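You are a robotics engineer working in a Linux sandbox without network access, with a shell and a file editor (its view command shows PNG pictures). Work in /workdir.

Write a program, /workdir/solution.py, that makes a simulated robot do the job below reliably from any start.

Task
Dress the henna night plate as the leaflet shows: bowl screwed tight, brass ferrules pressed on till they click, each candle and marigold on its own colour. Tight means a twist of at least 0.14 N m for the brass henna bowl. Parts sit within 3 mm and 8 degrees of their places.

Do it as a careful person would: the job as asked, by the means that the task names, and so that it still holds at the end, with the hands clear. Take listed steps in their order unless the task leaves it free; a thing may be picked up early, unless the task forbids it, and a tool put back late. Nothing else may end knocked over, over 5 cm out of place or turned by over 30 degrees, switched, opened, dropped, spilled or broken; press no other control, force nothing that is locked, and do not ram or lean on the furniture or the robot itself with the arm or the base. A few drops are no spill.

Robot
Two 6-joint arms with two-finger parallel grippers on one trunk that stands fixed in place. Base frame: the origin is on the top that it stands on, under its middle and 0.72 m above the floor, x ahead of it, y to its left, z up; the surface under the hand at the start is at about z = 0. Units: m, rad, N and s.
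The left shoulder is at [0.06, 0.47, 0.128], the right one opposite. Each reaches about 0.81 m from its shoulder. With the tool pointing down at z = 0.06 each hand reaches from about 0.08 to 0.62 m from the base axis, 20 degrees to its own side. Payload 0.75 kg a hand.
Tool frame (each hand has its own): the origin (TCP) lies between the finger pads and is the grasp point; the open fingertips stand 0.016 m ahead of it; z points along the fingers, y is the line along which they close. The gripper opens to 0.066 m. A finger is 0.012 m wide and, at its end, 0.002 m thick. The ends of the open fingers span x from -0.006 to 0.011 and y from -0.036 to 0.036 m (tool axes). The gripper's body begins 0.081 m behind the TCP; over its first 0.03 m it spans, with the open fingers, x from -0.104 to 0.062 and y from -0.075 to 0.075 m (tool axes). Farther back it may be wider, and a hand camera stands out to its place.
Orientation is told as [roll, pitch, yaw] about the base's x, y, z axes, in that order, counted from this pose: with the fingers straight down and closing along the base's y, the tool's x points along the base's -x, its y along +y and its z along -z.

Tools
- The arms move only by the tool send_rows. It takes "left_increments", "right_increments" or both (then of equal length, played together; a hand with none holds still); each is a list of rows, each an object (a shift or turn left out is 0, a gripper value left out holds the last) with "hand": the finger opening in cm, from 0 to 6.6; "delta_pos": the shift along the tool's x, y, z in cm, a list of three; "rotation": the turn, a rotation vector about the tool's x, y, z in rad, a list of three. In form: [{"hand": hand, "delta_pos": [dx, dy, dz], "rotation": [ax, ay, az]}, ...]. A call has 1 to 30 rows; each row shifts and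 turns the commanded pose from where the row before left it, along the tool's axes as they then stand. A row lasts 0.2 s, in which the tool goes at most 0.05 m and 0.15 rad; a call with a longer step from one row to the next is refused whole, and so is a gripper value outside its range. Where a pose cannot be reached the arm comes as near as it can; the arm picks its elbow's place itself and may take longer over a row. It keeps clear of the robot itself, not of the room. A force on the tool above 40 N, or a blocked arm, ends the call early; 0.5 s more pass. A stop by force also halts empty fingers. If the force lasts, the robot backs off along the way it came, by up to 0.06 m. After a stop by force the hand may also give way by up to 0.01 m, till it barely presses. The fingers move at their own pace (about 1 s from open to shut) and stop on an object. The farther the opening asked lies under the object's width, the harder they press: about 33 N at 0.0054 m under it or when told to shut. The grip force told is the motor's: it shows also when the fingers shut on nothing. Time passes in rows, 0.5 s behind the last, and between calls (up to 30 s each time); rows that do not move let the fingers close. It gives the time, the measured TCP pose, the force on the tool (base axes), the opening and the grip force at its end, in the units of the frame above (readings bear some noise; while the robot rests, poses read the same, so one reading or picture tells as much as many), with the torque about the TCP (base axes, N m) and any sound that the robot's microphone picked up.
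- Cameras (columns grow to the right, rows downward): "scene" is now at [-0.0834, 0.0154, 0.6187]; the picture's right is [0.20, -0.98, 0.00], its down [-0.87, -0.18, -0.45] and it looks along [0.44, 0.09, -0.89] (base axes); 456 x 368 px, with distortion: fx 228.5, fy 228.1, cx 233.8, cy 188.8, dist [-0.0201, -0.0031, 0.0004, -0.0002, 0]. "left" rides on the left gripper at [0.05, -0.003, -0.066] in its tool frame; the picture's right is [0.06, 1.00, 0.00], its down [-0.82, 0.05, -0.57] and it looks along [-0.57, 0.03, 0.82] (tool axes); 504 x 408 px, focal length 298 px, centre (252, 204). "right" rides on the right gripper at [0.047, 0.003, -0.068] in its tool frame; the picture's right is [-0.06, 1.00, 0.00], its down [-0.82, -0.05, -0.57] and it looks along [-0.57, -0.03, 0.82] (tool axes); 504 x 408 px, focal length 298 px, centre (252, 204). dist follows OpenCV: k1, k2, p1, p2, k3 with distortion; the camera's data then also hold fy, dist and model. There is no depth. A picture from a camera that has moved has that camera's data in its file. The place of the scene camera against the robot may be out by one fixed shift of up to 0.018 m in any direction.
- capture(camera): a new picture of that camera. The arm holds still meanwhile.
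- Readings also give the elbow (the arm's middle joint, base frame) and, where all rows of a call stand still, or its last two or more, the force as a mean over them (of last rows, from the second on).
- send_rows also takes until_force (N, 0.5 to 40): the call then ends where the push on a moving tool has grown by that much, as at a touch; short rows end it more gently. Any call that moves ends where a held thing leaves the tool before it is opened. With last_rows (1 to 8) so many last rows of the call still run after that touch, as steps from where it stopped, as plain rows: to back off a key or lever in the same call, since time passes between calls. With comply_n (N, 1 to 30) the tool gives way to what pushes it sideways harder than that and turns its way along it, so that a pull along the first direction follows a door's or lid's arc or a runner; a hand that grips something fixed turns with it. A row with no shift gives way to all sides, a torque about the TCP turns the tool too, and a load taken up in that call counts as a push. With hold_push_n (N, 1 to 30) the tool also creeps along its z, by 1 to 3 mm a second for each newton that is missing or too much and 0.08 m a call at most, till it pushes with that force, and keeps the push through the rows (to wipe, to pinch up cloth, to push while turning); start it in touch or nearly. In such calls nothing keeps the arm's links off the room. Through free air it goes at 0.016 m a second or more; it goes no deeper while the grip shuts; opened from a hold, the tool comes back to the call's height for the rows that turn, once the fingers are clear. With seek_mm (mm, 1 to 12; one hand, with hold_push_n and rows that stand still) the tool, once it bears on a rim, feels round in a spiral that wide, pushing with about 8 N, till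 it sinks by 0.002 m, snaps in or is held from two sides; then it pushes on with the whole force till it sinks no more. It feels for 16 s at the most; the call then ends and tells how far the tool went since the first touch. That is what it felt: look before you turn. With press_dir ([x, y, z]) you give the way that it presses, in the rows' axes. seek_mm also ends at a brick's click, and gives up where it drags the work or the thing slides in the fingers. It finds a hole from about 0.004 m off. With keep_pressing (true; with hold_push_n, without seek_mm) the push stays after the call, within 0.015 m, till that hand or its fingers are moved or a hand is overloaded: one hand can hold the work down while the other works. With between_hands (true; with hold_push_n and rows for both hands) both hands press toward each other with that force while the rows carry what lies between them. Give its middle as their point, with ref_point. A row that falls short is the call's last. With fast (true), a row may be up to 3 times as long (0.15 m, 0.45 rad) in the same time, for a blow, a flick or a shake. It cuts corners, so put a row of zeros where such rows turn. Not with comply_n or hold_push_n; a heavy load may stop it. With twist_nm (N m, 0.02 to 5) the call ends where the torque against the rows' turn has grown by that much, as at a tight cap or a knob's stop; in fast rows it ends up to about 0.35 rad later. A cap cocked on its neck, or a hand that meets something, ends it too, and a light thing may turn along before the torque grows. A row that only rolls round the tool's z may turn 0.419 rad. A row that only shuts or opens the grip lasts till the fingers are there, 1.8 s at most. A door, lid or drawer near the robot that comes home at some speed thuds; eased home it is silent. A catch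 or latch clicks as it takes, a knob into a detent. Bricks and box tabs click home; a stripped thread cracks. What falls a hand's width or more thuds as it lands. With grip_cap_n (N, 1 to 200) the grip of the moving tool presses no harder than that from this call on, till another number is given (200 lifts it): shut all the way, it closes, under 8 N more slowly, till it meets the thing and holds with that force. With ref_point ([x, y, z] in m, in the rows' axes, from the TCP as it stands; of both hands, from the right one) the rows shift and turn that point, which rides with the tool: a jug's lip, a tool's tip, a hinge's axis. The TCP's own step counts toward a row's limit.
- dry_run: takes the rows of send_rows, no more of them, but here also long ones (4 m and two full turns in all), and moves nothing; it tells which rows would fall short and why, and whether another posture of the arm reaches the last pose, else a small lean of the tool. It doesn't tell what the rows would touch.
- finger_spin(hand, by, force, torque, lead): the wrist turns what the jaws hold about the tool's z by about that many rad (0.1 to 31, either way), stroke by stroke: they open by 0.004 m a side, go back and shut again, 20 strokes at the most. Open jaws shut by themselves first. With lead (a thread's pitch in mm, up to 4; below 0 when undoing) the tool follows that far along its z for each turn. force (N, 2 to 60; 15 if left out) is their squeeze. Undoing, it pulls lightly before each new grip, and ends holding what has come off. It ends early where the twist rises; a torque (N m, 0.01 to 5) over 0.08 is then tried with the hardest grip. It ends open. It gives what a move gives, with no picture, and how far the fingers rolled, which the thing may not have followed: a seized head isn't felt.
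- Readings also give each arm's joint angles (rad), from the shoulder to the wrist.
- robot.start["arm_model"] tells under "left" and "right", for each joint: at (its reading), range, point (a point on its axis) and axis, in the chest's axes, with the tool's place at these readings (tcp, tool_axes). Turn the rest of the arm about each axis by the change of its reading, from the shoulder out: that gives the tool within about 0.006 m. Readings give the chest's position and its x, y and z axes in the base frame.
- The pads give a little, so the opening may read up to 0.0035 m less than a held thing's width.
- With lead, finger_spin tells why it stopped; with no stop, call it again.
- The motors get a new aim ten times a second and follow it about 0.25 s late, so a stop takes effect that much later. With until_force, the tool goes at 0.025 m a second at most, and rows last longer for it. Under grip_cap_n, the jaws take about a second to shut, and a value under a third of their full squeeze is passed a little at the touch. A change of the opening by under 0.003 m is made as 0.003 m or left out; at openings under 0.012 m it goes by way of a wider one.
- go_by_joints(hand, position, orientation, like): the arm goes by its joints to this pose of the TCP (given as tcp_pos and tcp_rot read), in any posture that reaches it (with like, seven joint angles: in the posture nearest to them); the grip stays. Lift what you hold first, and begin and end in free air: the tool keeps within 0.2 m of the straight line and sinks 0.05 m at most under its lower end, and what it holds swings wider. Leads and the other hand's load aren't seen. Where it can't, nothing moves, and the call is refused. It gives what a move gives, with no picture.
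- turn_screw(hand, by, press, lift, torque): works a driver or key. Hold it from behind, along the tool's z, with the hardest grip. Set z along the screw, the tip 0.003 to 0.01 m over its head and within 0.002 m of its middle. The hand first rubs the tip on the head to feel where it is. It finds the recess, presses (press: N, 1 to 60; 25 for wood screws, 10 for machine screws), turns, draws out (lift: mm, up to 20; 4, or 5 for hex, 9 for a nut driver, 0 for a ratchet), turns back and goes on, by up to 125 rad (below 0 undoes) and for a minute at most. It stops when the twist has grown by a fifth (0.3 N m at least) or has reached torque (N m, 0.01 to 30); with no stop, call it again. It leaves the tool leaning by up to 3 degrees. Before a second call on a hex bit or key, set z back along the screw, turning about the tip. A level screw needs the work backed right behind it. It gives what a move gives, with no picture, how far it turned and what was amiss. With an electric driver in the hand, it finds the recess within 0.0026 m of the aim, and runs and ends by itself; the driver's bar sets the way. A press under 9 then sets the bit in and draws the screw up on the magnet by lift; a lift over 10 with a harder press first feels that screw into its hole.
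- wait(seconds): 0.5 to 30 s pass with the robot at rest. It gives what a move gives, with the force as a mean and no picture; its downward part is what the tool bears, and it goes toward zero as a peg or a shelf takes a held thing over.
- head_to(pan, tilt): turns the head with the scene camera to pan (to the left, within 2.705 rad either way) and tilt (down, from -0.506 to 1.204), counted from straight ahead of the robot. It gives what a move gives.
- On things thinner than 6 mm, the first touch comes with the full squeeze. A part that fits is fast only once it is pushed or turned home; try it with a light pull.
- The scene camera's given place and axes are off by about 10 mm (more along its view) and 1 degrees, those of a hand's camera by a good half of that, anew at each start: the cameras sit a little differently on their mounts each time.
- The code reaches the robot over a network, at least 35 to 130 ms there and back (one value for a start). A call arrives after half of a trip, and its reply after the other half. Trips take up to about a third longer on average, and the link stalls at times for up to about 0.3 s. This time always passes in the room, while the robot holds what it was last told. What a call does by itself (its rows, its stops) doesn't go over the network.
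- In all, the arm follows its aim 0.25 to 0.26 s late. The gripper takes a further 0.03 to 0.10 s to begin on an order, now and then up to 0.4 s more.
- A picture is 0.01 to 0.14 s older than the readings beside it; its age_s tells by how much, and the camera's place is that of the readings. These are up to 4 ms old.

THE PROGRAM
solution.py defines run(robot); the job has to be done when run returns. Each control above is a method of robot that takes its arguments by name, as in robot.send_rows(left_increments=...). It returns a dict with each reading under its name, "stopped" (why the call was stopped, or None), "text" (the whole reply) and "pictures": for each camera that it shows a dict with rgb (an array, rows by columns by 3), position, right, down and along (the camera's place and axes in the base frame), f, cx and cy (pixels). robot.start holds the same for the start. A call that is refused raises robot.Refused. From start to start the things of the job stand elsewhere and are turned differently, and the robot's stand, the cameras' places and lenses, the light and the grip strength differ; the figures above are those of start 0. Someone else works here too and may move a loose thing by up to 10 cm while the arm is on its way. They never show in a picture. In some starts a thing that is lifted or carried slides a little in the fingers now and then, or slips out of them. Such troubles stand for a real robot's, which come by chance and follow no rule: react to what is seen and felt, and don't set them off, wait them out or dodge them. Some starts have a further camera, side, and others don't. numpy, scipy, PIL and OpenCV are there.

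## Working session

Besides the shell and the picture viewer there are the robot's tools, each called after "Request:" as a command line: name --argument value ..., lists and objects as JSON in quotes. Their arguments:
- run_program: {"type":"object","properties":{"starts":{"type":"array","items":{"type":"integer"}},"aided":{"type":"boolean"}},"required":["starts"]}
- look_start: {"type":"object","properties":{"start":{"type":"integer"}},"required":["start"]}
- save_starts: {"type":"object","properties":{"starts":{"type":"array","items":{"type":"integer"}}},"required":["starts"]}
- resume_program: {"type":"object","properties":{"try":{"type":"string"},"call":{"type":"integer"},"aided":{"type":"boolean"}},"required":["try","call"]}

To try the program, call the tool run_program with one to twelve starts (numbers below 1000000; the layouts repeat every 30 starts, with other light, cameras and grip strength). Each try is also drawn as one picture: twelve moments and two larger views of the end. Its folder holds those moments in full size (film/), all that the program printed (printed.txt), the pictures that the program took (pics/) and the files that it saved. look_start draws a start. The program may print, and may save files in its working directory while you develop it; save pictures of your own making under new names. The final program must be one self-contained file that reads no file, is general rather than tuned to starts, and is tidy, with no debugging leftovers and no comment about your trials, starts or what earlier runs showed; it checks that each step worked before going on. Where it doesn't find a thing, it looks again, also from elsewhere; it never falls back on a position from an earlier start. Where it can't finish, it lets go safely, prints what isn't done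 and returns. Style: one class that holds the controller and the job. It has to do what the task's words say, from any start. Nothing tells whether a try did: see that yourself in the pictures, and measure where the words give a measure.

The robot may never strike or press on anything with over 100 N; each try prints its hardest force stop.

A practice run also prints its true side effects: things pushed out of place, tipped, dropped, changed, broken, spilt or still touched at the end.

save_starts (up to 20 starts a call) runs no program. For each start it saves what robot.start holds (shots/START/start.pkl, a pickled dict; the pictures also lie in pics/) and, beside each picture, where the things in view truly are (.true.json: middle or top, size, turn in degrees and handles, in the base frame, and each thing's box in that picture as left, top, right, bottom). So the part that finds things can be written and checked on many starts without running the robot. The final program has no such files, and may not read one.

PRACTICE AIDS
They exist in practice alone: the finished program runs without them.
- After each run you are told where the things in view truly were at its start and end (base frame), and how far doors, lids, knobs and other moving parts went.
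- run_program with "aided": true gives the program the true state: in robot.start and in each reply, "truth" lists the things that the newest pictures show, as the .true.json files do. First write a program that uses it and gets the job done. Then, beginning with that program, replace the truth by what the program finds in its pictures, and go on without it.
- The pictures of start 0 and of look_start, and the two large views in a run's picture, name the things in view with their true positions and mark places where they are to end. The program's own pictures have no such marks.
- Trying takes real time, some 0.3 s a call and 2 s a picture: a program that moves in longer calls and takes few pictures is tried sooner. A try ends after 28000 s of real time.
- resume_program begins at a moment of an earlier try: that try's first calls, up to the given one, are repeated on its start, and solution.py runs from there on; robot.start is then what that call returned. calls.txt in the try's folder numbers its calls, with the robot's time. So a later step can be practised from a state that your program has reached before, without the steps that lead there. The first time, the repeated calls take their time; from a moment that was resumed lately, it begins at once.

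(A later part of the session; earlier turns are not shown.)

Request:
run_program --starts '[8,10,11,12,13,14,15,16]' --aided true

```text
start 8: the program ran to its end; ended at 1205 s after 773 calls; force stops 0; side effects: none; picture: runs/030_start8/film.png
truly, at the start (base frame, m): henna night plate middle [0.231, -0.006, 0.011], turned -20.0 degrees; candle middle [0.385, -0.195, 0.039], turned -180.0 degrees; plastic marigold middle [0.421, 0.425, 0.018], turned 89.0 degrees; candle middle [0.445, -0.195, 0.039], turned -180.0 degrees; plastic marigold middle [0.437, 0.369, 0.018], turned -145.0 degrees; candle middle [0.385, -0.255, 0.039], turned -180.0 degrees; plastic marigold middle [0.393, 0.214, 0.018], turned -126.0 degrees; candle middle [0.445, -0.255, 0.039], turned -180.0 degrees; plastic marigold middle [0.103, 0.202, 0.018], turned -121.0 degrees; brass henna bowl middle [0.196, 0.423, 0.025], turned 114.0 degrees; candle ferrule middle [0.26, -0.289, 0.013], turned -152.0 degrees; candle ferrule middle [0.116, -0.237, 0.013], turned 134.0 degrees; candle ferrule middle [0.423, 0.092, 0.013], turned -90.0 degrees; candle ferrule middle [0.557, -0.316, 0.013], turned -75.0 degrees; lac bangle middle [0.32, -0.445, 0.006], turned -90.0 degrees; pearl bangle middle [0.415, -0.635, 0.006], turned -90.0 degrees
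truly, at the end (base frame, m): henna night plate middle [0.225, -0.012, 0.011], turned -21.0 degrees; candle middle [0.147, -0.047, 0.058], turned -145.0 degrees; plastic marigold middle [0.144, 0.02, 0.024], turned 124.0 degrees; candle middle [0.19, 0.067, 0.058], turned -156.0 degrees; plastic marigold middle [0.193, -0.094, 0.024], turned -141.0 degrees; candle middle [0.304, 0.023, 0.058], turned -108.0 degrees; plastic marigold middle [0.308, -0.043, 0.024], turned 174.0 degrees; candle middle [0.26, -0.091, 0.058], turned -146.0 degrees; plastic marigold middle [0.257, 0.07, 0.024], turned -92.0 degrees; brass henna bowl middle [0.225, -0.012, 0.029], turned 63.0 degrees; candle ferrule middle [0.19, 0.067, 0.021], turned -99.0 degrees; candle ferrule middle [0.304, 0.023, 0.021], turned 178.0 degrees; candle ferrule middle [0.147, -0.047, 0.021], turned 53.0 degrees; candle ferrule middle [0.26, -0.09, 0.021], turned 163.0 degrees; lac bangle middle [0.32, -0.445, 0.006], turned -90.0 degrees; lac bangle middle [0.225, -0.445, 0.006], turned -90.0 degrees
The plate is dressed.

start 10: the program ran to its end; ended at 1178 s after 761 calls; force stops 0; side effects: none; picture: runs/030_start10/film.png
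truly, at the start (base frame, m): henna night plate middle [0.276, 0.019, 0.011], turned -171.0 degrees; candle middle [0.385, -0.195, 0.039], turned 180.0 degrees; plastic marigold middle [0.23, 0.399, 0.018], turned 12.0 degrees; candle middle [0.445, -0.195, 0.039], turned 180.0 degrees; plastic marigold middle [0.111, 0.231, 0.018], turned -156.0 degrees; candle middle [0.385, -0.255, 0.039], turned 180.0 degrees; plastic marigold middle [0.172, 0.219, 0.018], turned 15.0 degrees; candle middle [0.445, -0.255, 0.039], turned 180.0 degrees; plastic marigold middle [0.447, 0.222, 0.018], turned -174.0 degrees; brass henna bowl middle [0.427, 0.302, 0.025], turned -159.0 degrees; candle ferrule middle [0.218, -0.194, 0.013], turned 64.0 degrees; candle ferrule middle [0.471, -0.361, 0.013], turned -104.0 degrees; candle ferrule middle [0.297, -0.218, 0.013], turned -177.0 degrees; candle ferrule middle [0.277, -0.279, 0.013], turned -57.0 degrees; leaflet middle [0.617, 0.038, 0.133], turned -88.0 degrees; lac bangle middle [0.32, -0.445, 0.006], turned -90.0 degrees
truly, at the end (base frame, m): henna night plate middle [0.275, 0.024, 0.011], turned -173.0 degrees; candle middle [0.328, 0.091, 0.058], turned 72.0 degrees; plastic marigold middle [0.188, 0.013, 0.024], turned -72.0 degrees; candle middle [0.207, 0.077, 0.058], turned -136.0 degrees; plastic marigold middle [0.286, -0.064, 0.024], turned 4.0 degrees; candle middle [0.222, -0.044, 0.058], turned -144.0 degrees; plastic marigold middle [0.362, 0.034, 0.024], turned -108.0 degrees; candle middle [0.342, -0.029, 0.058], turned -148.0 degrees; plastic marigold middle [0.264, 0.111, 0.024], turned 92.0 degrees; brass henna bowl middle [0.275, 0.024, 0.029], turned 158.0 degrees; candle ferrule middle [0.342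, -0.029, 0.021], turned 75.0 degrees; candle ferrule middle [0.207, 0.077, 0.021], turned 13.0 degrees; candle ferrule middle [0.328, 0.091, 0.021], turned -77.0 degrees; candle ferrule middle [0.222, -0.044, 0.021], turned -53.0 degrees; lac bangle middle [0.32, -0.445, 0.006], turned -90.0 degrees; lac bangle middle [0.225, -0.445, 0.006], turned -90.0 degrees
Trying again: the fingers missed the marigold
Trying again: the marigold isn't where it was
Trying again: the marigold isn't properly in the hand
The plate is dressed.

start 11: the program ran to its end; ended at 1449 s after 947 calls; force stops 0; side effects: none; picture: runs/030_start11/film.png
truly, at the start (base frame, m): henna night plate middle [0.305, 0.125, 0.011], turned -90.0 degrees; candle middle [0.385, -0.095, 0.039], turned -180.0 degrees; plastic marigold middle [0.042, 0.315, 0.018], turned 53.0 degrees; candle middle [0.445, -0.095, 0.039], turned -180.0 degrees; plastic marigold middle [0.125, 0.227, 0.018], turned -117.0 degrees; candle middle [0.385, -0.155, 0.039], turned -180.0 degrees; plastic marigold middle [0.287, 0.295, 0.018], turned -42.0 degrees; candle middle [0.445, -0.155, 0.039], turned -180.0 degrees; plastic marigold middle [0.31, 0.493, 0.018], turned 15.0 degrees; brass henna bowl middle [0.431, 0.327, 0.025], turned -94.0 degrees; candle ferrule middle [0.267, -0.192, 0.013], turned -74.0 degrees; candle ferrule middle [0.276, -0.052, 0.013], turned 143.0 degrees; candle ferrule middle [0.134, 0.045, 0.013], turned 145.0 degrees; candle ferrule middle [0.565, -0.146, 0.013], turned 62.0 degrees; leaflet middle [0.617, 0.123, 0.133], turned -87.0 degrees; lac bangle middle [0.32, -0.345, 0.006], turned -90.0 degrees
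truly, at the end (base frame, m): henna night plate middle [0.308, 0.127, 0.011], turned -91.0 degrees; candle middle [0.248, 0.189, 0.058], turned -152.0 degrees; plastic marigold middle [0.306, 0.039, 0.024], turned 74.0 degrees; candle middle [0.37, 0.187, 0.058], turned -168.0 degrees; plastic marigold middle [0.22, 0.129, 0.024], turned -100.0 degrees; candle middle [0.368, 0.065, 0.058], turned -141.0 degrees; plastic marigold middle [0.31, 0.215, 0.024], turned -48.0 degrees; candle middle [0.246, 0.067, 0.058], turned -147.0 degrees; plastic marigold middle [0.396, 0.125, 0.024], turned 2.0 degrees; brass henna bowl middle [0.308, 0.127, 0.029], turned -144.0 degrees; candle ferrule middle [0.248, 0.189, 0.021], turned -14.0 degrees; candle ferrule middle [0.37, 0.187, 0.021], turned 41.0 degrees; candle ferrule middle [0.368, 0.065, 0.021], turned 25.0 degrees; candle ferrule middle [0.246, 0.067, 0.021], turned 81.0 degrees; kara bangle middle [0.32, -0.44, 0.008], turned -90.0 degrees; lac bangle middle [0.225, -0.44, 0.006], turned -90.0 degrees
Trying again: the ferrule isn't where it was
Trying again: the ferrule isn't on its stud
The plate is dressed.

start 12: the program ran to its end; ended at 1116 s after 741 calls; force stops 0; side effects: none; picture: runs/030_start12/film.png
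truly, at the start (base frame, m): henna night plate middle [0.264, 0.054, 0.011], turned -95.0 degrees; candle middle [0.385, -0.145, 0.039], turned 180.0 degrees; plastic marigold middle [0.305, 0.395, 0.018], turned 22.0 degrees; candle middle [0.445, -0.145, 0.039], turned 180.0 degrees; plastic marigold middle [0.44, 0.074, 0.018], turned -22.0 degrees; candle middle [0.385, -0.205, 0.039], turned 180.0 degrees; plastic marigold middle [0.369, 0.434, 0.018], turned 155.0 degrees; candle middle [0.445, -0.205, 0.039], turned 180.0 degrees; plastic marigold middle [0.431, 0.251, 0.018], turned 114.0 degrees; brass henna bowl middle [0.145, 0.272, 0.025], turned 132.0 degrees; candle ferrule middle [0.143, -0.201, 0.013], turned 83.0 degrees; candle ferrule middle [0.335, -0.326, 0.013], turned 10.0 degrees; candle ferrule middle [0.147, -0.272, 0.013], turned 113.0 degrees; candle ferrule middle [0.451, 0.004, 0.013], turned 177.0 degrees; leaflet middle [0.607, 0.13, 0.133], turned -91.0 degrees; lac bangle middle [0.32, -0.395, 0.006], turned -90.0 degrees
truly, at the end (base frame, m): henna night plate middle [0.26, 0.053, 0.011], turned -94.0 degrees; candle middle [0.316, -0.012, 0.058], turned -164.0 degrees; plastic marigold middle [0.267, 0.141, 0.024], turned -154.0 degrees; candle middle [0.326, 0.109, 0.058], turned 75.0 degrees; plastic marigold middle [0.348, 0.047, 0.024], turned -107.0 degrees; candle middle [0.204, 0.118, 0.058], turned -164.0 degrees; plastic marigold middle [0.253, -0.034, 0.024], turned 61.0 degrees; candle middle [0.195, -0.003, 0.058], turned -138.0 degrees; plastic marigold middle [0.173, 0.06, 0.024], turned 179.0 degrees; brass henna bowl middle [0.26, 0.053, 0.029], turned 138.0 degrees; candle ferrule middle [0.325, 0.11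, 0.021], turned -92.0 degrees; candle ferrule middle [0.195, -0.003, 0.021], turned -15.0 degrees; candle ferrule middle [0.204, 0.119, 0.021], turned 28.0 degrees; candle ferrule middle [0.316, -0.012, 0.021], turned 88.0 degrees; lac bangle middle [0.32, -0.395, 0.006], turned -90.0 degrees; lac bangle middle [0.225, -0.395, 0.006], turned -90.0 degrees
The plate is dressed.

start 13: the program ran to its end; ended at 1186 s after 786 calls; force stops 0; side effects: none; picture: runs/030_start13/film.png
truly, at the start (base frame, m): henna night plate middle [0.286, -0.002, 0.011], turned -6.0 degrees; candle middle [0.385, -0.195, 0.039], turned 180.0 degrees; plastic marigold middle [0.372, 0.315, 0.018], turned -127.0 degrees; candle middle [0.445, -0.195, 0.039], turned 180.0 degrees; plastic marigold middle [0.224, 0.439, 0.018], turned 106.0 degrees; candle middle [0.385, -0.255, 0.039], turned 180.0 degrees; plastic marigold middle [0.256, 0.173, 0.018], turned 90.0 degrees; candle middle [0.445, -0.255, 0.039], turned 180.0 degrees; plastic marigold middle [0.463, 0.195, 0.018], turned -137.0 degrees; brass henna bowl middle [0.448, 0.303, 0.025], turned 164.0 degrees; candle ferrule middle [0.277, -0.227, 0.013], turned 164.0 degrees; candle ferrule middle [0.255, -0.168, 0.013], turned -177.0 degrees; candle ferrule middle [0.471, -0.078, 0.013], turned -92.0 degrees; candle ferrule middle [0.556, -0.232, 0.013], turned -161.0 degrees; leaflet middle [0.623, 0.102, 0.133], turned -90.0 degrees; lac bangle middle [0.32, -0.445, 0.006], turned -90.0 degrees
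truly, at the end (base frame, m): henna night plate middle [0.285, -0.001, 0.011], turned -6.0 degrees; candle middle [0.219, -0.056, 0.058], turned -150.0 degrees; plastic marigold middle [0.198, 0.007, 0.024], turned -62.0 degrees; candle middle [0.34, -0.068, 0.058], turned -159.0 degrees; plastic marigold middle [0.276, -0.089, 0.024], turned -15.0 degrees; candle middle [0.352, 0.053, 0.058], turned 65.0 degrees; plastic marigold middle [0.372, -0.01, 0.024], turned 150.0 degrees; candle middle [0.231, 0.065, 0.058], turned -145.0 degrees; plastic marigold middle [0.293, 0.086, 0.024], turned 129.0 degrees; brass henna bowl middle [0.285, -0.001, 0.029], turned 134.0 degrees; candle ferrule middle [0.231, 0.065, 0.021], turned -94.0 degrees; candle ferrule middle [0.352, 0.053, 0.021], turned 85.0 degrees; candle ferrule middle [0.34, -0.068, 0.021], turned -16.0 degrees; candle ferrule middle [0.219, -0.056, 0.021], turned -73.0 degrees; lac bangle middle [0.32, -0.445, 0.006], turned -90.0 degrees; lac bangle middle [0.225, -0.445, 0.006], turned -90.0 degrees
The plate is dressed.

start 14: the program ran to its end; ended at 1308 s after 839 calls; force stops 0; side effects: none; picture: runs/030_start14/film.png
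truly, at the start (base frame, m): henna night plate middle [0.312, 0.027, 0.011], turned -86.0 degrees; candle middle [0.385, -0.195, 0.039], turned 180.0 degrees; candle middle [0.445, -0.195, 0.039], turned 180.0 degrees; plastic marigold middle [0.368, 0.387, 0.018], turned -142.0 degrees; candle middle [0.385, -0.255, 0.039], turned 180.0 degrees; candle middle [0.445, -0.255, 0.039], turned 180.0 degrees; plastic marigold middle [0.372, 0.312, 0.018], turned -98.0 degrees; brass henna bowl middle [0.491, 0.324, 0.025], turned -67.0 degrees; candle ferrule middle [0.418, -0.147, 0.013], turned -8.0 degrees; candle ferrule middle [0.367, -0.362, 0.013], turned 179.0 degrees; candle ferrule middle [0.111, -0.23, 0.013], turned 76.0 degrees; candle ferrule middle [0.229, -0.141, 0.013], turned -173.0 degrees; leaflet middle [0.601, 0.042, 0.133], turned -85.0 degrees; lac bangle middle [0.32, -0.445, 0.006], turned -90.0 degrees
truly, at the end (base frame, m): henna night plate middle [0.307, 0.025, 0.011], turned -87.0 degrees; candle middle [0.244, 0.083, 0.058], turned -162.0 degrees; plastic marigold middle [0.311, -0.062, 0.024], turned -77.0 degrees; candle middle [0.365, 0.089, 0.058], turned -112.0 degrees; plastic marigold middle [0.219, 0.021, 0.024], turned -175.0 degrees; candle middle [0.371, -0.033, 0.058], turned -158.0 degrees; plastic marigold middle [0.303, 0.113, 0.024], turned 174.0 degrees; candle middle [0.249, -0.038, 0.058], turned -146.0 degrees; plastic marigold middle [0.395, 0.03, 0.024], turned 65.0 degrees; brass henna bowl middle [0.307, 0.025, 0.029], turned -108.0 degrees; candle ferrule middle [0.371, -0.033, 0.021], turned -119.0 degrees; candle ferrule middle [0.249, -0.038, 0.021], turned 3.0 degrees; candle ferrule middle [0.365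, 0.089, 0.021], turned -142.0 degrees; candle ferrule middle [0.244, 0.083, 0.021], turned -138.0 degrees; lac bangle middle [0.32, -0.445, 0.006], turned -90.0 degrees; lac bangle middle [0.225, -0.445, 0.006], turned -90.0 degrees
The plate is dressed.

start 15: the program ran to its end; ended at 1210 s after 817 calls; force stops 2, the hardest at 53 N; side effects: none; picture: runs/030_start15/film.png
truly, at the start (base frame, m): henna night plate middle [0.226, 0.07, 0.011], turned 94.0 degrees; candle middle [0.385, -0.195, 0.039], turned 180.0 degrees; plastic marigold middle [0.414, 0.246, 0.018], turned 54.0 degrees; candle middle [0.445, -0.195, 0.039], turned 180.0 degrees; plastic marigold middle [0.117, 0.248, 0.018], turned -142.0 degrees; candle middle [0.385, -0.255, 0.039], turned 180.0 degrees; plastic marigold middle [0.348, 0.392, 0.018], turned 30.0 degrees; candle middle [0.445, -0.255, 0.039], turned 180.0 degrees; plastic marigold middle [0.404, 0.105, 0.018], turned -14.0 degrees; brass henna bowl middle [0.523, 0.294, 0.025], turned 62.0 degrees; candle ferrule middle [0.42, -0.013, 0.013], turned -118.0 degrees; candle ferrule middle [0.186, -0.163, 0.013], turned 27.0 degrees; candle ferrule middle [0.497, -0.351, 0.013], turned -147.0 degrees; candle ferrule middle [0.542, -0.277, 0.013], turned -144.0 degrees; leaflet middle [0.604, 0.025, 0.133], turned -90.0 degrees; lac bangle middle [0.225, -0.445, 0.006], turned -90.0 degrees
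truly, at the end (base frame, m): henna night plate middle [0.23, 0.074, 0.011], turned 95.0 degrees; candle middle [0.296, 0.018, 0.059], turned -152.0 degrees; plastic marigold middle [0.221, 0.161, 0.024], turned -17.0 degrees; candle middle [0.285, 0.14, 0.058], turned -115.0 degrees; plastic marigold middle [0.142, 0.065, 0.024], turned -141.0 degrees; candle middle [0.164, 0.129, 0.058], turned 173.0 degrees; plastic marigold middle [0.238, -0.014, 0.024], turned -159.0 degrees; candle middle [0.175, 0.007, 0.058], turned -133.0 degrees; plastic marigold middle [0.317, 0.082, 0.024], turned -167.0 degrees; brass henna bowl middle [0.23, 0.074, 0.029], turned 13.0 degrees; candle ferrule middle [0.175, 0.007, 0.021], turned 92.0 degrees; candle ferrule middle [0.296, 0.018, 0.022], turned 163.0 degrees; candle ferrule middle [0.285, 0.14, 0.021], turned -138.0 degrees; candle ferrule middle [0.163, 0.128, 0.021], turned -148.0 degrees; lac bangle middle [0.225, -0.445, 0.006], turned -90.0 degrees; lac bangle middle [0.32, -0.445, 0.006], turned -90.0 degrees
The plate is dressed.

start 16: the program ran to its end; ended at 1315 s after 821 calls; force stops 0; side effects: none; picture: runs/030_start16/film.png
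truly, at the start (base frame, m): henna night plate middle [0.27, 0.01, 0.011], turned -93.0 degrees; candle middle [0.385, -0.195, 0.039], turned 180.0 degrees; plastic marigold middle [0.39, 0.198, 0.018], turned 92.0 degrees; candle middle [0.445, -0.195, 0.039], turned 180.0 degrees; plastic marigold middle [0.425, 0.371, 0.018], turned 123.0 degrees; candle middle [0.385, -0.255, 0.039], turned 180.0 degrees; plastic marigold middle [0.062, 0.198, 0.018], turned 176.0 degrees; candle middle [0.445, -0.255, 0.039], turned 180.0 degrees; plastic marigold middle [0.178, 0.38, 0.018], turned -134.0 degrees; brass henna bowl middle [0.281, 0.202, 0.025], turned 64.0 degrees; candle ferrule middle [0.255, -0.187, 0.013], turned -6.0 degrees; candle ferrule middle [0.122, -0.29, 0.013], turned -86.0 degrees; candle ferrule middle [0.318, -0.198, 0.013], turned -37.0 degrees; candle ferrule middle [0.59, -0.213, 0.013], turned 52.0 degrees; lac bangle middle [0.32, -0.445, 0.006], turned -90.0 degrees; leaflet middle [0.601, 0.067, 0.133], turned -85.0 degrees
truly, at the end (base frame, m): henna night plate middle [0.269, 0.01, 0.011], turned -95.0 degrees; candle middle [0.213, 0.075, 0.058], turned -150.0 degrees; plastic marigold middle [0.276, 0.097, 0.024], turned 72.0 degrees; candle middle [0.334, 0.065, 0.058], turned -95.0 degrees; plastic marigold middle [0.182, 0.017, 0.024], turned 73.0 degrees; candle middle [0.325, -0.056, 0.058], turned -155.0 degrees; plastic marigold middle [0.261, -0.078, 0.024], turned -179.0 degrees; candle middle [0.203, -0.046, 0.058], turned -135.0 degrees; plastic marigold middle [0.356, 0.003, 0.024], turned -103.0 degrees; brass henna bowl middle [0.269, 0.01, 0.029], turned 49.0 degrees; candle ferrule middle [0.325, -0.056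, 0.021], turned -64.0 degrees; candle ferrule middle [0.335, 0.065, 0.021], turned 155.0 degrees; candle ferrule middle [0.203, -0.046, 0.021], turned 155.0 degrees; candle ferrule middle [0.214, 0.075, 0.021], turned -119.0 degrees; lac bangle middle [0.32, -0.445, 0.006], turned -90.0 degrees; lac bangle middle [0.225, -0.445, 0.006], turned -90.0 degrees
The plate is dressed.
```

```bash
cd /workdir && ls runs | tail -20 && grep -nE "bear|hold push|heard|stopped|tips" runs/030_start15/dbg.txt | head -80
```

```text
026_start1
027_start0
027_start2
027_start3
027_start4
028_start3
029_start0
029_start2
029_start5
029_start6
029_start7
029_start9
030_start10
030_start11
030_start12
030_start13
030_start14
030_start15
030_start16
030_start8
17:#105 t189 TEXT send_rows ['the left tool went since the first touch: [0.0, -0.0002, -0.0083]', 'stopped in row 3 (left hand): it sank and bears again, or is held from two sides; the commanded pose is now the measured one']
18:#105 t189 seek rel [-1.3 -0.3  3.9] [ 0.3 -0.3] F [-0.6, 1.0, 2.0] stopped in row 3 (left hand): it sank and bears again, or is
21:#106 t189 sunk rel [ 0.3 -0.5  4. ] [-0.1  0. ] F [-0.6, 1.0, 2.0] stopped in row 3 (left hand): it sank and bears again, or is
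27:#118 t203 bear 5 l [229.1  73.2  54. ] roll 2.70 F [-2.3, 4.0, 5.0] M [-0.28, -0.13, 0.01] op 0.0559 32.8 
28:#119 t204 bear 8 l [229.1  73.1  54.1] roll 2.70 F [-0.4, 1.1, 7.2] M [-0.34, -0.06, -0.02] op 0.0559 32.8 
29:#120 t205 bear 12 l [229.1  73.2  54.1] roll 2.70 F [0.7, -3.2, 12.1] M [0.16, 0.21, -0.04] op 0.0559 33.0 
35:#130 t230 bear 5 l [228.8  72.7  54. ] roll 2.70 F [0.4, 0.3, 9.8] M [0.17, 0.32, -0.02] op 0.055 33.0 
36:#131 t231 bear 8 l [228.8  72.7  53.9] roll 2.70 F [-1.4, 3.3, 9.8] M [0.13, 0.12, -0.06] op 0.055 32.7 
37:#132 t232 bear 12 l [228.8  72.7  53.9] roll 2.70 F [-1.6, 1.9, 11.6] M [0.08, 0.19, -0.07] op 0.055 32.8 
43:#143 t257 bear 5 l [228.4  73.3  53.8] roll 2.69 F [-1.1, 2.6, 3.6] M [-0.18, -0.24, 0.03] op 0.0543 33.2 
44:#144 t257 bear 8 l [228.3  73.3  53.7] roll 2.69 F [-1.8, 3.6, 7.8] M [-0.23, -0.09, 0.02] op 0.0543 32.8 
45:#145 t258 bear 12 l [228.4  73.3  53.7] roll 2.69 F [0.7, -1.8, 10.4] M [0.19, 0.13, -0.08] op 0.0543 32.6 
46:#146 t259 bear 16 l [228.3  73.3  53.6] roll 2.69 F [0.4, -0.6, 14.8] M [0.05, 0.37, -0.05] op 0.0543 32.9 
52:#158 t285 bear 5 l [227.8  74.2  54.2] roll 2.69 F [-0.7, 3.5, 3.7] M [-0.23, -0.12, -0.02] op 0.0557 33.4 
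53:#159 t286 bear 8 l [227.8  74.1  54.2] roll 2.70 F [-2.1, 4.1, 8.3] M [-0.18, 0.09, -0.07] op 0.0557 32.5 
54:#160 t286 bear 12 l [227.8  74.1  54.1] roll 2.70 F [1.2, -1.1, 10.5] M [0.16, 0.23, -0.06] op 0.0557 32.7 
55:#161 t287 bear 16 l [227.8  74.1  54.1] roll 2.70 F [-0.4, 1.3, 12.3] M [-0.12, -0.07, -0.1] op 0.0557 33.2 
56:#163 t296 TEXT send_rows ['stopped in row 7 (left hand): the torque grew by the amount asked; the commanded pose is now the measured one']
57:#163 t296 stroke l [228.   72.4  53.7] roll -0.18 F [1.2, -0.9, 4.1] M [-0.09, 0.19, -0.29] op 0.0557 32.8 stopped in row 7 (left hand): the torque
58:#164 t297 bear 5 l [228.   72.4  53.5] roll -0.19 F [-1.9, 2.5, 6.1] M [0.2, -0.04, -0.06] op 0.0557 32.9 
59:#165 t298 bear 8 l [228.1  72.4  53.5] roll -0.19 F [-0.5, 0.6, 7.8] M [0.08, -0.01, -0.04] op 0.0557 32.7 
60:#166 t299 bear 12 l [228.   72.3  53.5] roll -0.18 F [-0.9, 2.6, 11.7] M [0.05, 0.08, -0.02] op 0.0557 32.4 
61:#167 t300 bear 16 l [228.   72.3  53.5] roll -0.18 F [-2.1, 5.0, 13.6] M [-0.23, 0.26, -0.05] op 0.0557 32.8 
62:#168 t300 bear 19 l [228.1  72.3  53.4] roll -0.18 F [1.1, -1.6, 18.2] M [0.26, 0.43, -0.09] op 0.0557 33.1 
99:#239 t416 tips r [176.7   8.5  52.6] roll 0.94 F [0.5, 1.2, 2.7] M [-0.2, 0.01, 0.01] op 0.0 23.5 
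100:#240 t417 tips r [176.7   8.6  47.1] roll 0.94 F [0.4, 1.3, 2.7] M [-0.2, 0.0, 0.01] op 0.0 23.4 
101:#241 t418 tips r [176.7   9.   45.2] roll 0.94 F [0.5, 0.5, 3.6] M [-0.2, -0.05, -0.02] op 0.0 23.5 
102:#242 t418 bear 5 r [176.7   8.9  44.7] roll 0.94 F [-0.6, -2.6, 6.9] M [-0.23, -0.02, 0.0] op 0.0 23.3 
103:#243 t419 bear 8 r [176.7   9.1  44.7] roll 0.94 F [-2.0, -5.6, 7.5] M [0.1, 0.0, -0.02] op 0.0 22.9 
104:#244 t420 bear 12 r [176.5   9.2  44.5] roll 0.94 F [-2.3, -7.3, 10.3] M [0.17, 0.02, 0.01] op 0.0 22.6 
105:#245 t421 bear 16 r [176.5   9.3  44.4] roll 0.94 F [0.2, -0.3, 14.7] M [-0.25, 0.15, 0.01] op 0.0 23.2 
106:#246 t422 bear 19 r [176.4   9.4  44.3] roll 0.95 F [0.0, 0.4, 16.1] M [-0.18, 0.16, -0.03] op 0.0 22.6 
107:#247 t422 TEXT go_by_joints ['heard: snap']
108:#247 t422 bear 22 r [175.5   8.9  43.6] roll 0.94 F [-2.4, -6.3, 18.4] M [0.27, -0.06, 0.02] op 0.0 22.5 
144:#302 t510 tips r [292.2  22.   51.4] roll -0.86 F [0.7, 1.3, 3.7] M [-0.21, 0.03, 0.0] op 0.0 23.6 
145:#303 t511 tips r [292.2  21.8  46.7] roll -0.86 F [0.4, 1.2, 2.9] M [-0.19, 0.02, -0.01] op 0.0 24.2 
146:#304 t512 tips r [292.1  22.5  45.3] roll -0.86 F [0.6, 1.7, 4.8] M [-0.15, 0.05, 0.0] op 0.0 24.1 
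147:#305 t512 bear 5 r [292.8  23.5  44.4] roll -0.86 F [-1.3, -2.9, 6.5] M [-0.06, 0.11, -0.02] op 0.0 23.9 
148:#306 t513 bear 8 r [292.9  23.5  44.4] roll -0.86 F [-3.8, -10.3, 7.2] M [0.28, -0.07, 0.02] op 0.0 23.8 
149:#307 t514 bear 12 r [293.1  23.4  44.3] roll -0.86 F [1.2, 1.7, 16.2] M [-0.04, 0.15, -0.03] op 0.0 23.9 
150:#308 t515 bear 16 r [293.2  23.4  44.2] roll -0.86 F [-2.8, -5.8, 13.2] M [0.01, -0.08, -0.01] op 0.0 23.6 
151:#309 t516 bear 19 r [293.2  23.4  44.2] roll -0.86 F [-4.0, -8.0, 15.9] M [0.13, -0.05, -0.01] op 0.0 23.8 
152:#310 t516 bear 22 r [293.2  23.4  44.3] roll -0.86 F [-4.2, -11.5, 18.4] M [0.39, -0.03, -0.05] op 0.0 23.6 
153:#311 t517 bear 26 r [293.2  23.2  43.8] roll -0.87 F [-1.5, -3.8, 20.5] M [-0.17, -0.02, 0.0] op 0.0 24.3 
154:#312 t518 bear 30 r [293.2  23.2  43.8] roll -0.87 F [-2.9, -6.1, 22.9] M [0.04, 0.02, -0.02] op 0.0 23.9 
155:#313 t519 bear 33 r [293.2  23.2  43.8] roll -0.86 F [-1.5, -2.9, 26.9] M [0.07, 0.08, 0.03] op 0.0 23.6 
156:#314 t520 bear 36 r [293.2  23.2  43.8] roll -0.87 F [-4.3, -8.4, 26.7] M [0.23, -0.07, 0.0] op 0.0 24.4 
157:#315 t521 bear 40 r [293.1  23.1  43.8] roll -0.87 F [-0.3, 0.0, 32.7] M [-0.17, 0.12, 0.01] op 0.0 23.5 
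158:#316 t522 bear 44 r [293.1  23.1  43.8] roll -0.87 F [-2.4, -4.4, 33.9] M [0.21, 0.05, 0.01] op 0.0 24.1 
159:#317 t522 bear 47 r [293.1  23.1  43.8] roll -0.86 F [-4.5, -10.3, 34.2] M [0.21, -0.13, 0.01] op 0.0 23.6 
160:#318 t523 TEXT go_by_joints ['stopped (right hand): the force on the tool passed its limit at 47 N (the readings are from after the stop); the commanded pose is now the measured one']
161:#318 t523 bear 50 r [293.3  23.4  44. ] roll -0.87 F [3.3, 5.9, 4.4] M [-0.16, 0.04, 0.0] op 0.0 0.0 stopped (right hand): the force on the t
162:#319 t528 hold push r [297.   29.2  44. ] roll -0.86 F [-2.3, -4.2, 30.2] M [-0.13, 0.11, -0.03] op 0.0 0.0 
193:#366 t622 TEXT send_rows ['the left tool went since the first touch: [0.0001, 0.005, -0.0067]', 'stopped in row 3 (left hand): it sank and bears again, or is held from two sides; the commanded pose is now the measured one']
194:#366 t622 seek rel [ 1.2 -3.1  3.2] [0.9 0.1] F [-0.4, -1.6, 2.6] stopped in row 3 (left hand): it sank and bears again, or is
202:#376 t634 tips l [168.7 129.9  50.9] roll 0.85 F [-0.1, -0.9, 3.9] M [0.25, 0.02, -0.03] op 0.0 26.0 
203:#377 t634 tips l [169.3 130.2  45.7] roll 0.85 F [0.5, -1.4, 3.8] M [0.21, 0.01, -0.03] op 0.0 25.4 
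204:#378 t635 tips l [169.6 129.   44.8] roll 0.85 F [1.3, -1.3, 7.2] M [0.25, 0.05, -0.06] op 0.0 25.6 
205:#379 t636 bear 5 l [169.6 128.7  44.7] roll 0.85 F [-0.4, 3.4, 5.3] M [0.15, 0.0, -0.09] op 0.0 25.3 
206:#380 t637 bear 8 l [169.6 128.7  44.3] roll 0.85 F [-0.8, 3.9, 9.3] M [0.17, 0.03, -0.02] op 0.0 26.1 
207:#381 t638 bear 12 l [169.3 128.3  44. ] roll 0.85 F [0.0, -1.7, 8.7] M [0.21, -0.02, -0.1] op 0.0 25.5 
208:#382 t638 bear 16 l [168.8 128.1  43.4] roll 0.85 F [1.4, -1.9, 11.8] M [0.19, 0.12, -0.03] op 0.0 25.4 
209:#383 t639 bear 19 l [168.8 128.1  43.2] roll 0.85 F [-1.1, 2.8, 13.3] M [-0.17, -0.03, -0.02] op 0.0 25.1 
210:#384 t640 bear 22 l [168.8 128.1  43.2] roll 0.85 F [-0.4, -0.3, 18.5] M [0.26, 0.08, -0.07] op 0.0 25.8 
211:#385 t641 bear 26 l [168.8 128.2  43. ] roll 0.85 F [-0.7, 2.9, 17.7] M [-0.15, -0.11, -0.03] op 0.0 25.5 
212:#386 t642 bear 30 l [168.7 128.2  43.1] roll 0.85 F [1.5, -2.3, 24.7] M [0.25, 0.03, -0.06] op 0.0 25.9 
213:#387 t642 bear 33 l [168.7 128.2  43. ] roll 0.85 F [0.2, 0.3, 23.6] M [0.07, 0.04, -0.08] op 0.0 26.1 
214:#388 t643 bear 36 l [168.7 128.1  43. ] roll 0.86 F [-0.8, 2.5, 24.1] M [-0.25, -0.14, -0.05] op 0.0 25.4 
215:#389 t644 bear 40 l [168.7 128.3  42.7] roll 0.85 F [0.8, -3.4, 31.4] M [0.19, -0.04, -0.08] op 0.0 25.3 
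216:#390 t645 bear 44 l [168.7 128.3  42.6] roll 0.85 F [0.0, 0.5, 28.4] M [-0.16, -0.2, -0.01] op 0.0 25.6 
217:#391 t646 bear 47 l [168.8 128.4  42.5] roll 0.86 F [-1.1, 3.0, 31.5] M [-0.25, -0.19, -0.05] op 0.0 25.3 
218:#392 t646 TEXT go_by_joints ['heard: snap', 'stopped (left hand): the force on the tool passed its limit at 53 N (the readings are from after the stop); the commanded pose is now the measured one']
219:#392 t646 bear 50 l [167.6 130.2  42.9] roll 0.85 F [-0.2, -0.8, 5.5] M [0.26, -0.05, -0.08] op 0.0 24.9 stopped (left hand): the force on the to
247:#443 t747 TEXT send_rows ['the left tool went since the first touch: [0.0028, 0.0017, -0.011]', 'stopped in row 3 (left hand): it sank and bears again, or is held from two sides; the commanded pose is now the measured one']
248:#443 t747 seek rel [-1.1 -2.6 -0.8] [ 2.3 -1.4] F [-1.0, 2.9, 3.0] stopped in row 3 (left hand): it sank and bears again, or is
251:#444 t747 sunk rel [-0.1 -0.5  1.4] [1.  0.1] F [-1.0, 2.9, 3.0] stopped in row 3 (left hand): it sank and bears again, or is
255:#451 t757 tips l [284.8 142.2  49.9] roll -1.82 F [1.3, -1.9, 3.1] M [0.19, 0.07, -0.03] op 0.0 25.4 
256:#452 t758 tips l [284.7 142.1  45.3] roll -1.82 F [0.8, -1.9, 5.3] M [0.23, 0.1, -0.07] op 0.0 25.3 
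257:#453 t759 tips l [285.2 141.4  44.4] roll -1.81 F [1.3, -1.0, 9.1] M [0.23, 0.23, -0.01] op 0.0 24.9 
258:#454 t759 bear 5 l [285.3 141.4  44.3] roll -1.81 F [-5.1, 7.6, 8.1] M [-0.11, -0.02, 0.0] op 0.0 25.3 
```

```bash
cd /workdir && wc -l dev/src/*.py && cat dev/src/70_fit.py
```

```text
   126 dev/src/00_head.py
    43 dev/src/01_col.py
    46 dev/src/02_geo.py
    20 dev/src/09_class.py
   199 dev/src/10_arm.py
   195 dev/src/20_see.py
   159 dev/src/22_part.py
   138 dev/src/24_find.py
   142 dev/src/30_room.py
    46 dev/src/40_ready.py
    83 dev/src/44_survey.py
    58 dev/src/46_locate.py
   125 dev/src/50_plan.py
   124 dev/src/60_handle.py
   234 dev/src/70_fit.py
   119 dev/src/80_job.py
  1857 total

    # ------------------------------------------------------------------ fitting a part

    def seat(self, place, height=0.0):
        return self.plate @ frame(place.at + height * UP)

    def off_seat(self, pose, place):
        """Where a part's foot is against its place, in the plate's axes."""
        return carry(inverse(self.plate), pose[:3, 3]) - place.at

    def sits_in(self, pose, place):
        """Whether a part at this pose is upright and down in the place."""
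        off = self.off_seat(pose, place)
        return np.hypot(*off[:2]) < 0.005 and off[2] < BOTTOM[place.kind] + 0.004 and pose[2, 2] > 0.985

    def track_plate(self, view):
        """Take the plate's pose from a picture; what is fitted goes along. Returns how far it has moved, None if not seen."""
        plate = self.see_plate(view)
        if plate is None:
            self.say("no plate", getattr(view, "dots", None))
            return None
        moved = np.linalg.norm(carry(plate, FLOWERS) - carry(self.plate, FLOWERS), axis=1).max()
        self.say("plate", np.round(1000 * (plate[:3, 3] - self.plate[:3, 3]), 1), "moved %.1f" % (1000 * moved), view.dots)
        for part in self.parts:
            if part.place is not None:
                part.pose = plate @ inverse(self.plate) @ part.pose
        self.plate = plate
        return moved

    def find_plate(self, side):
        """Look for the plate from higher up."""
        for distance in (0.28, 0.36):
            for q in self.viewpoints(side, self.plate[:3, 3], distance)[:6:2]:
                if any(self.track_plate(view) is not None for view in self.visit(side, [q])):
                    return
        raise Trouble("the plate is nowhere to be seen")

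    def hover(self, side, place):
        """Carry the held part over its place, and make sure that the plate is still there."""
        part, sighted = self.arm[side].held, False
        for _ in range(5):
            axis, bottom = part.in_hand[:3, 2], BOTTOM[part.kind]
            self.bring_over(side, self.seat(place, bottom + 0.003), ENTRY[part.kind] - bottom + 0.015, self.fitting_cost)
            moved = self.track_plate(self.see_held(side))
            if moved is None and not sighted:
                self.find_plate(side)
                sighted = True
            elif (moved or 0) < 0.008 and np.linalg.norm(part.in_hand[:3, 2] - axis) < 0.1:
                return
        raise Trouble(f"the {part.kind} doesn't come to rest over its place")

    def sink(self, side, place, height):
        """Lower the held part to that height in short steps; False if something holds it up on the way."""
        in_hand = self.arm[side].held.in_hand
        now = self.off_seat(self.tool(side) @ in_hand, place)[2]
        for aim in np.linspace(now, height, int((now - height) / 0.0035) + 2)[1:] if now > height + 0.001 else ():
            self.nudge(side, shifted(self.tool(side), (aim - now) * UP), touching=True)
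            now = self.off_seat(self.tool(side) @ in_hand, place)[2]
            self.rel(side, place, "z%.1f" % (1000 * aim))
            if now - aim > 0.0028:
                return False
        return True

    def seek(self, side, width):
        """Let the held part feel its way from the rim into its place."""
        self.call("send_rows", **{side + "_increments": [{}] * 3}, hold_push_n=6, seek_mm=width,
                  press_dir=(-self.tool(side)[2, :3]).tolist())
        self.arm[side].command = self.joints(side)

    def insert(self, side, place):
        """Lower the held part into or onto its place. Where it bears on the rim, it feels round or starts again."""
        part, kind, clicks = self.arm[side].held, place.kind, self.clicks
        self.hover(side, place)
        for width in SEEKS[kind]:
            for height, within, tries in ((0.007, 0.001, 2), (0.0025, 0.0005, 5)):
                goal = self.tool_for(part.in_hand, self.seat(place, ENTRY[kind] + height), self.tool(side))
                self.settle(side, goal, within, tries)
                self.rel(side, place, "over")
                if height > 0.005:
                    self.track_plate(self.see_held(side))
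            if not self.sink(side, place, ENTRY[kind] - 0.005) and width:
                self.seek(side, width)
                self.rel(side, place, "seek")
            if self.off_seat(self.tool(side) @ part.in_hand, place)[2] < ENTRY[kind] - 0.002:
                self.sink(side, place, BOTTOM[kind] - 0.0005)
            if self.clicks > clicks:
                return
            self.track_plate(self.see_held(side, insist=False))
            self.rel(side, place, "sunk")
            off = self.off_seat(part.pose, place)
            if off[2] < (ENTRY[kind] + BOTTOM[kind]) / 2 and np.hypot(*off[:2]) < (0.005 if kind == "marigold" else 0.007):
                return
            self.nudge(side, shifted(self.tool(side), (ENTRY[kind] + 0.007 - off[2]) * UP))
        raise Trouble(f"the {kind} doesn't go into its place")

    def come_over(self, side, place, point, height, opening):
        """Bring an empty hand, this one if it reaches, upright over a place, with its `point` at that height. Returns which."""
        for side in (side, OTHER[side]):
            room, options = self.room(side, alone=True), []
            for spin in np.arange(24) * np.pi / 12:
                q = self.solve(side, self.seat(place, height) @ frame(0, rz(spin)) @ inverse(point))
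                if q is not None and q[2] > 0.6 and self.clearances(room, side, q, opening)[0] > 0.005:
                    options.append((self.blindness(side, q) + 0.05 * np.abs(q - self.joints(side)).sum(), q))
            if options:
                self.park(OTHER[side])
                self.travel(side, min(options, key=lambda option: option[0])[1])
                return side
        raise NoWay(f"no hand gets over the {place.kind}")

    def bear_down(self, side, force, until=lambda: False):
        """Push straight down on what the tool stands on, harder by steps, till the force reads that much or `until` holds.

        Each joint is commanded ahead by what it gives under the push, so that the tool doesn't skid.
        """
        q, command, height = self.joints(side), self.arm[side].command.copy(), self.tool(side)[2, 3]
        command[1:3] = (q - SAG * self.weight_torques(side, q))[1:3]
        command[1] += STICK[1] + STICK_PER_LOAD[1] * self.weight_torques(side, q)[1]
        for push in np.arange(5, 1.6 * force + 6, 3.5):
            stopped = self.jump(side, command + push * self.give(side, q))
            self.state(side, "bear %.0f" % push)
            if self.tool(side)[2, 3] < height - 0.009:
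                raise Trouble("nothing bears the hand's push")
            if stopped or self.reply[side + "_force"][2] > force or until():
                break

    def twist(self, side):
        """The torque with which the tool turns clockwise, as the motor tells it."""
        return -np.dot(self.call("wait", seconds=0.5)[side + "_moment"], self.tool(side)[:3, 2])

    def grip_bowl(self, side, bowl):
        """Wind the open hand back, centre it on the bowl, grip, and press the plate onto the table."""
        self.open(side, OPEN)
        self.roll(side, -STROKE - HANDED[side] * self.joints(side)[5], 0.4)
        view = self.look(side)
        self.track_plate(view)
        self.see_standing(view, bowl)
        off = self.off_seat(bowl.pose, PLACES[0])
        self.say("bowl", np.round(1000 * off, 1), "yaw %.1f" % np.degrees(np.arctan2(self.plate[1, 0], self.plate[0, 0])))
        if np.hypot(*off[:2]) > 0.004 or off[2] > 0.008:
            raise Trouble("the bowl isn't on its stud")
        self.settle(side, self.tool_for(BOWL_IN_HAND, self.seat(PLACES[0]), self.tool(side)), 0.0006)
        self.state(side, "centred")
        if self.grip(side, 0.0) < WIDTH["bowl"]:
            raise Trouble("the fingers missed the bowl")
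        self.bear_down(side, 11)

    def screw(self, side, bowl):
        """Screw the bowl down stroke by stroke, and tighten it in small steps where the twist rises.

        It is also tight where the fingers slip on it at a firm twist in two grips running.
        """
        side, slipped = self.come_over(side, bowl.place, BOWL_IN_HAND, 0.045, OPEN), False
        self.open(side, OPEN)
        self.see_standing(self.look(side), bowl)
        self.slide(side, self.tool_for(BOWL_IN_HAND, frame(bowl.pose[:3, 3]), self.tool(side)), 0.012)
        for _ in range(10):
            self.grip_bowl(side, bowl)
            stopped = self.roll(side, STROKE - HANDED[side] * self.joints(side)[5], 0.08, twist_nm=0.12)
            self.state(side, "stroke")
            if not stopped:
                continue
            self.bear_down(side, 14)
            twists = [self.twist(side)]
            while twists[-1] < TIGHT and len(twists) < 14:
                self.roll(side, 0.015, 0.08)
                twists.append(self.twist(side))
            self.say("twists", np.round(twists, 2))
            firm = np.median(twists[-7:]) > FIRM
            if twists[-1] >= TIGHT or (firm and slipped):
                self.open(side, OPEN)
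                self.back_off(side, UP, 0.04)
                return
            slipped = firm
        raise Trouble("the bowl doesn't come tight")

    def press(self, side, part):
        """Press a ferrule with the shut fingertips in its mouth till it clicks, or bears far more than a click takes."""
        clicks, place = self.clicks, part.place
        side = self.come_over(side, place, FINGERTIPS, 0.055, 0.0)
        if not self.seated(self.look(side), part):
            raise Trouble("the ferrule isn't on its stud")

        def tips_at(height):
            return self.tool_for(FINGERTIPS, self.seat(place, height), self.tool(side))

        self.grip(side, 0.0)
        self.settle(side, tips_at(0.04))
        for height in (0.031, 0.026, 0.023):
            self.nudge(side, tips_at(height), touching=True)
            self.state(side, "tips")
            if self.off_seat(self.tool(side) @ FINGERTIPS, place)[2] > height + 0.006:
                part.mouth -= 0.8
                raise Trouble("the fingertips don't go into the ferrule")
        self.bear_down(side, 39, lambda: self.clicks > clicks)
        if self.clicks == clicks:
            self.call("send_rows", **{side + "_increments": [{}] * 20}, hold_push_n=28)
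            self.state(side, "hold push")
            self.arm[side].command = self.joints(side)
        self.nudge(side, tips_at(0.04), touching=True)
        self.back_off(side, UP, 0.02)
        if self.clicks == clicks:
            self.open(side, OPEN)
            if not self.seated(self.look(side), part):
                raise Trouble("the ferrule doesn't click")

    def seated(self, view, part):
        """Whether the picture shows the part upright and down in its place."""
        self.track_plate(view)
        part.pose = self.seat(part.place, BOTTOM[part.kind])
        with suppress(Trouble):
            self.see_standing(view, part)
            self.say("seated", part.kind, np.round(1000 * (self.off_seat(part.pose, part.place) - BOTTOM[part.kind] * UP), 1), np.round(np.degrees(part.pose[:2, 2]), 1))
            return self.sits_in(part.pose, part.place)
        return False

    def secure(self, side, part, place, clicked=False):
        """Make fast a part that stands in its place."""
        part.place, part.pose = place, self.seat(place, BOTTOM[part.kind])
        if part.kind == "bowl":
            self.screw(side, part)
        elif part.kind == "ferrule" and not clicked:
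            self.press(side, part)
        part.pose = self.seat(place, BOTTOM[part.kind])
        self.checkpoint("fitted " + part.kind)

    def fit_in(self, side, place):
        """Fit the held part in its place."""
        part, clicks = self.arm[side].held, self.clicks
        self.insert(side, place)
        self.let_go(side)
        part.place = place
        if part.kind in MOUTH_HEIGHT and not self.seated(self.look(side), part):
            raise Trouble(f"the {part.kind} doesn't sit in its place")
        self.secure(side, part, place, self.clicks > clicks)
```

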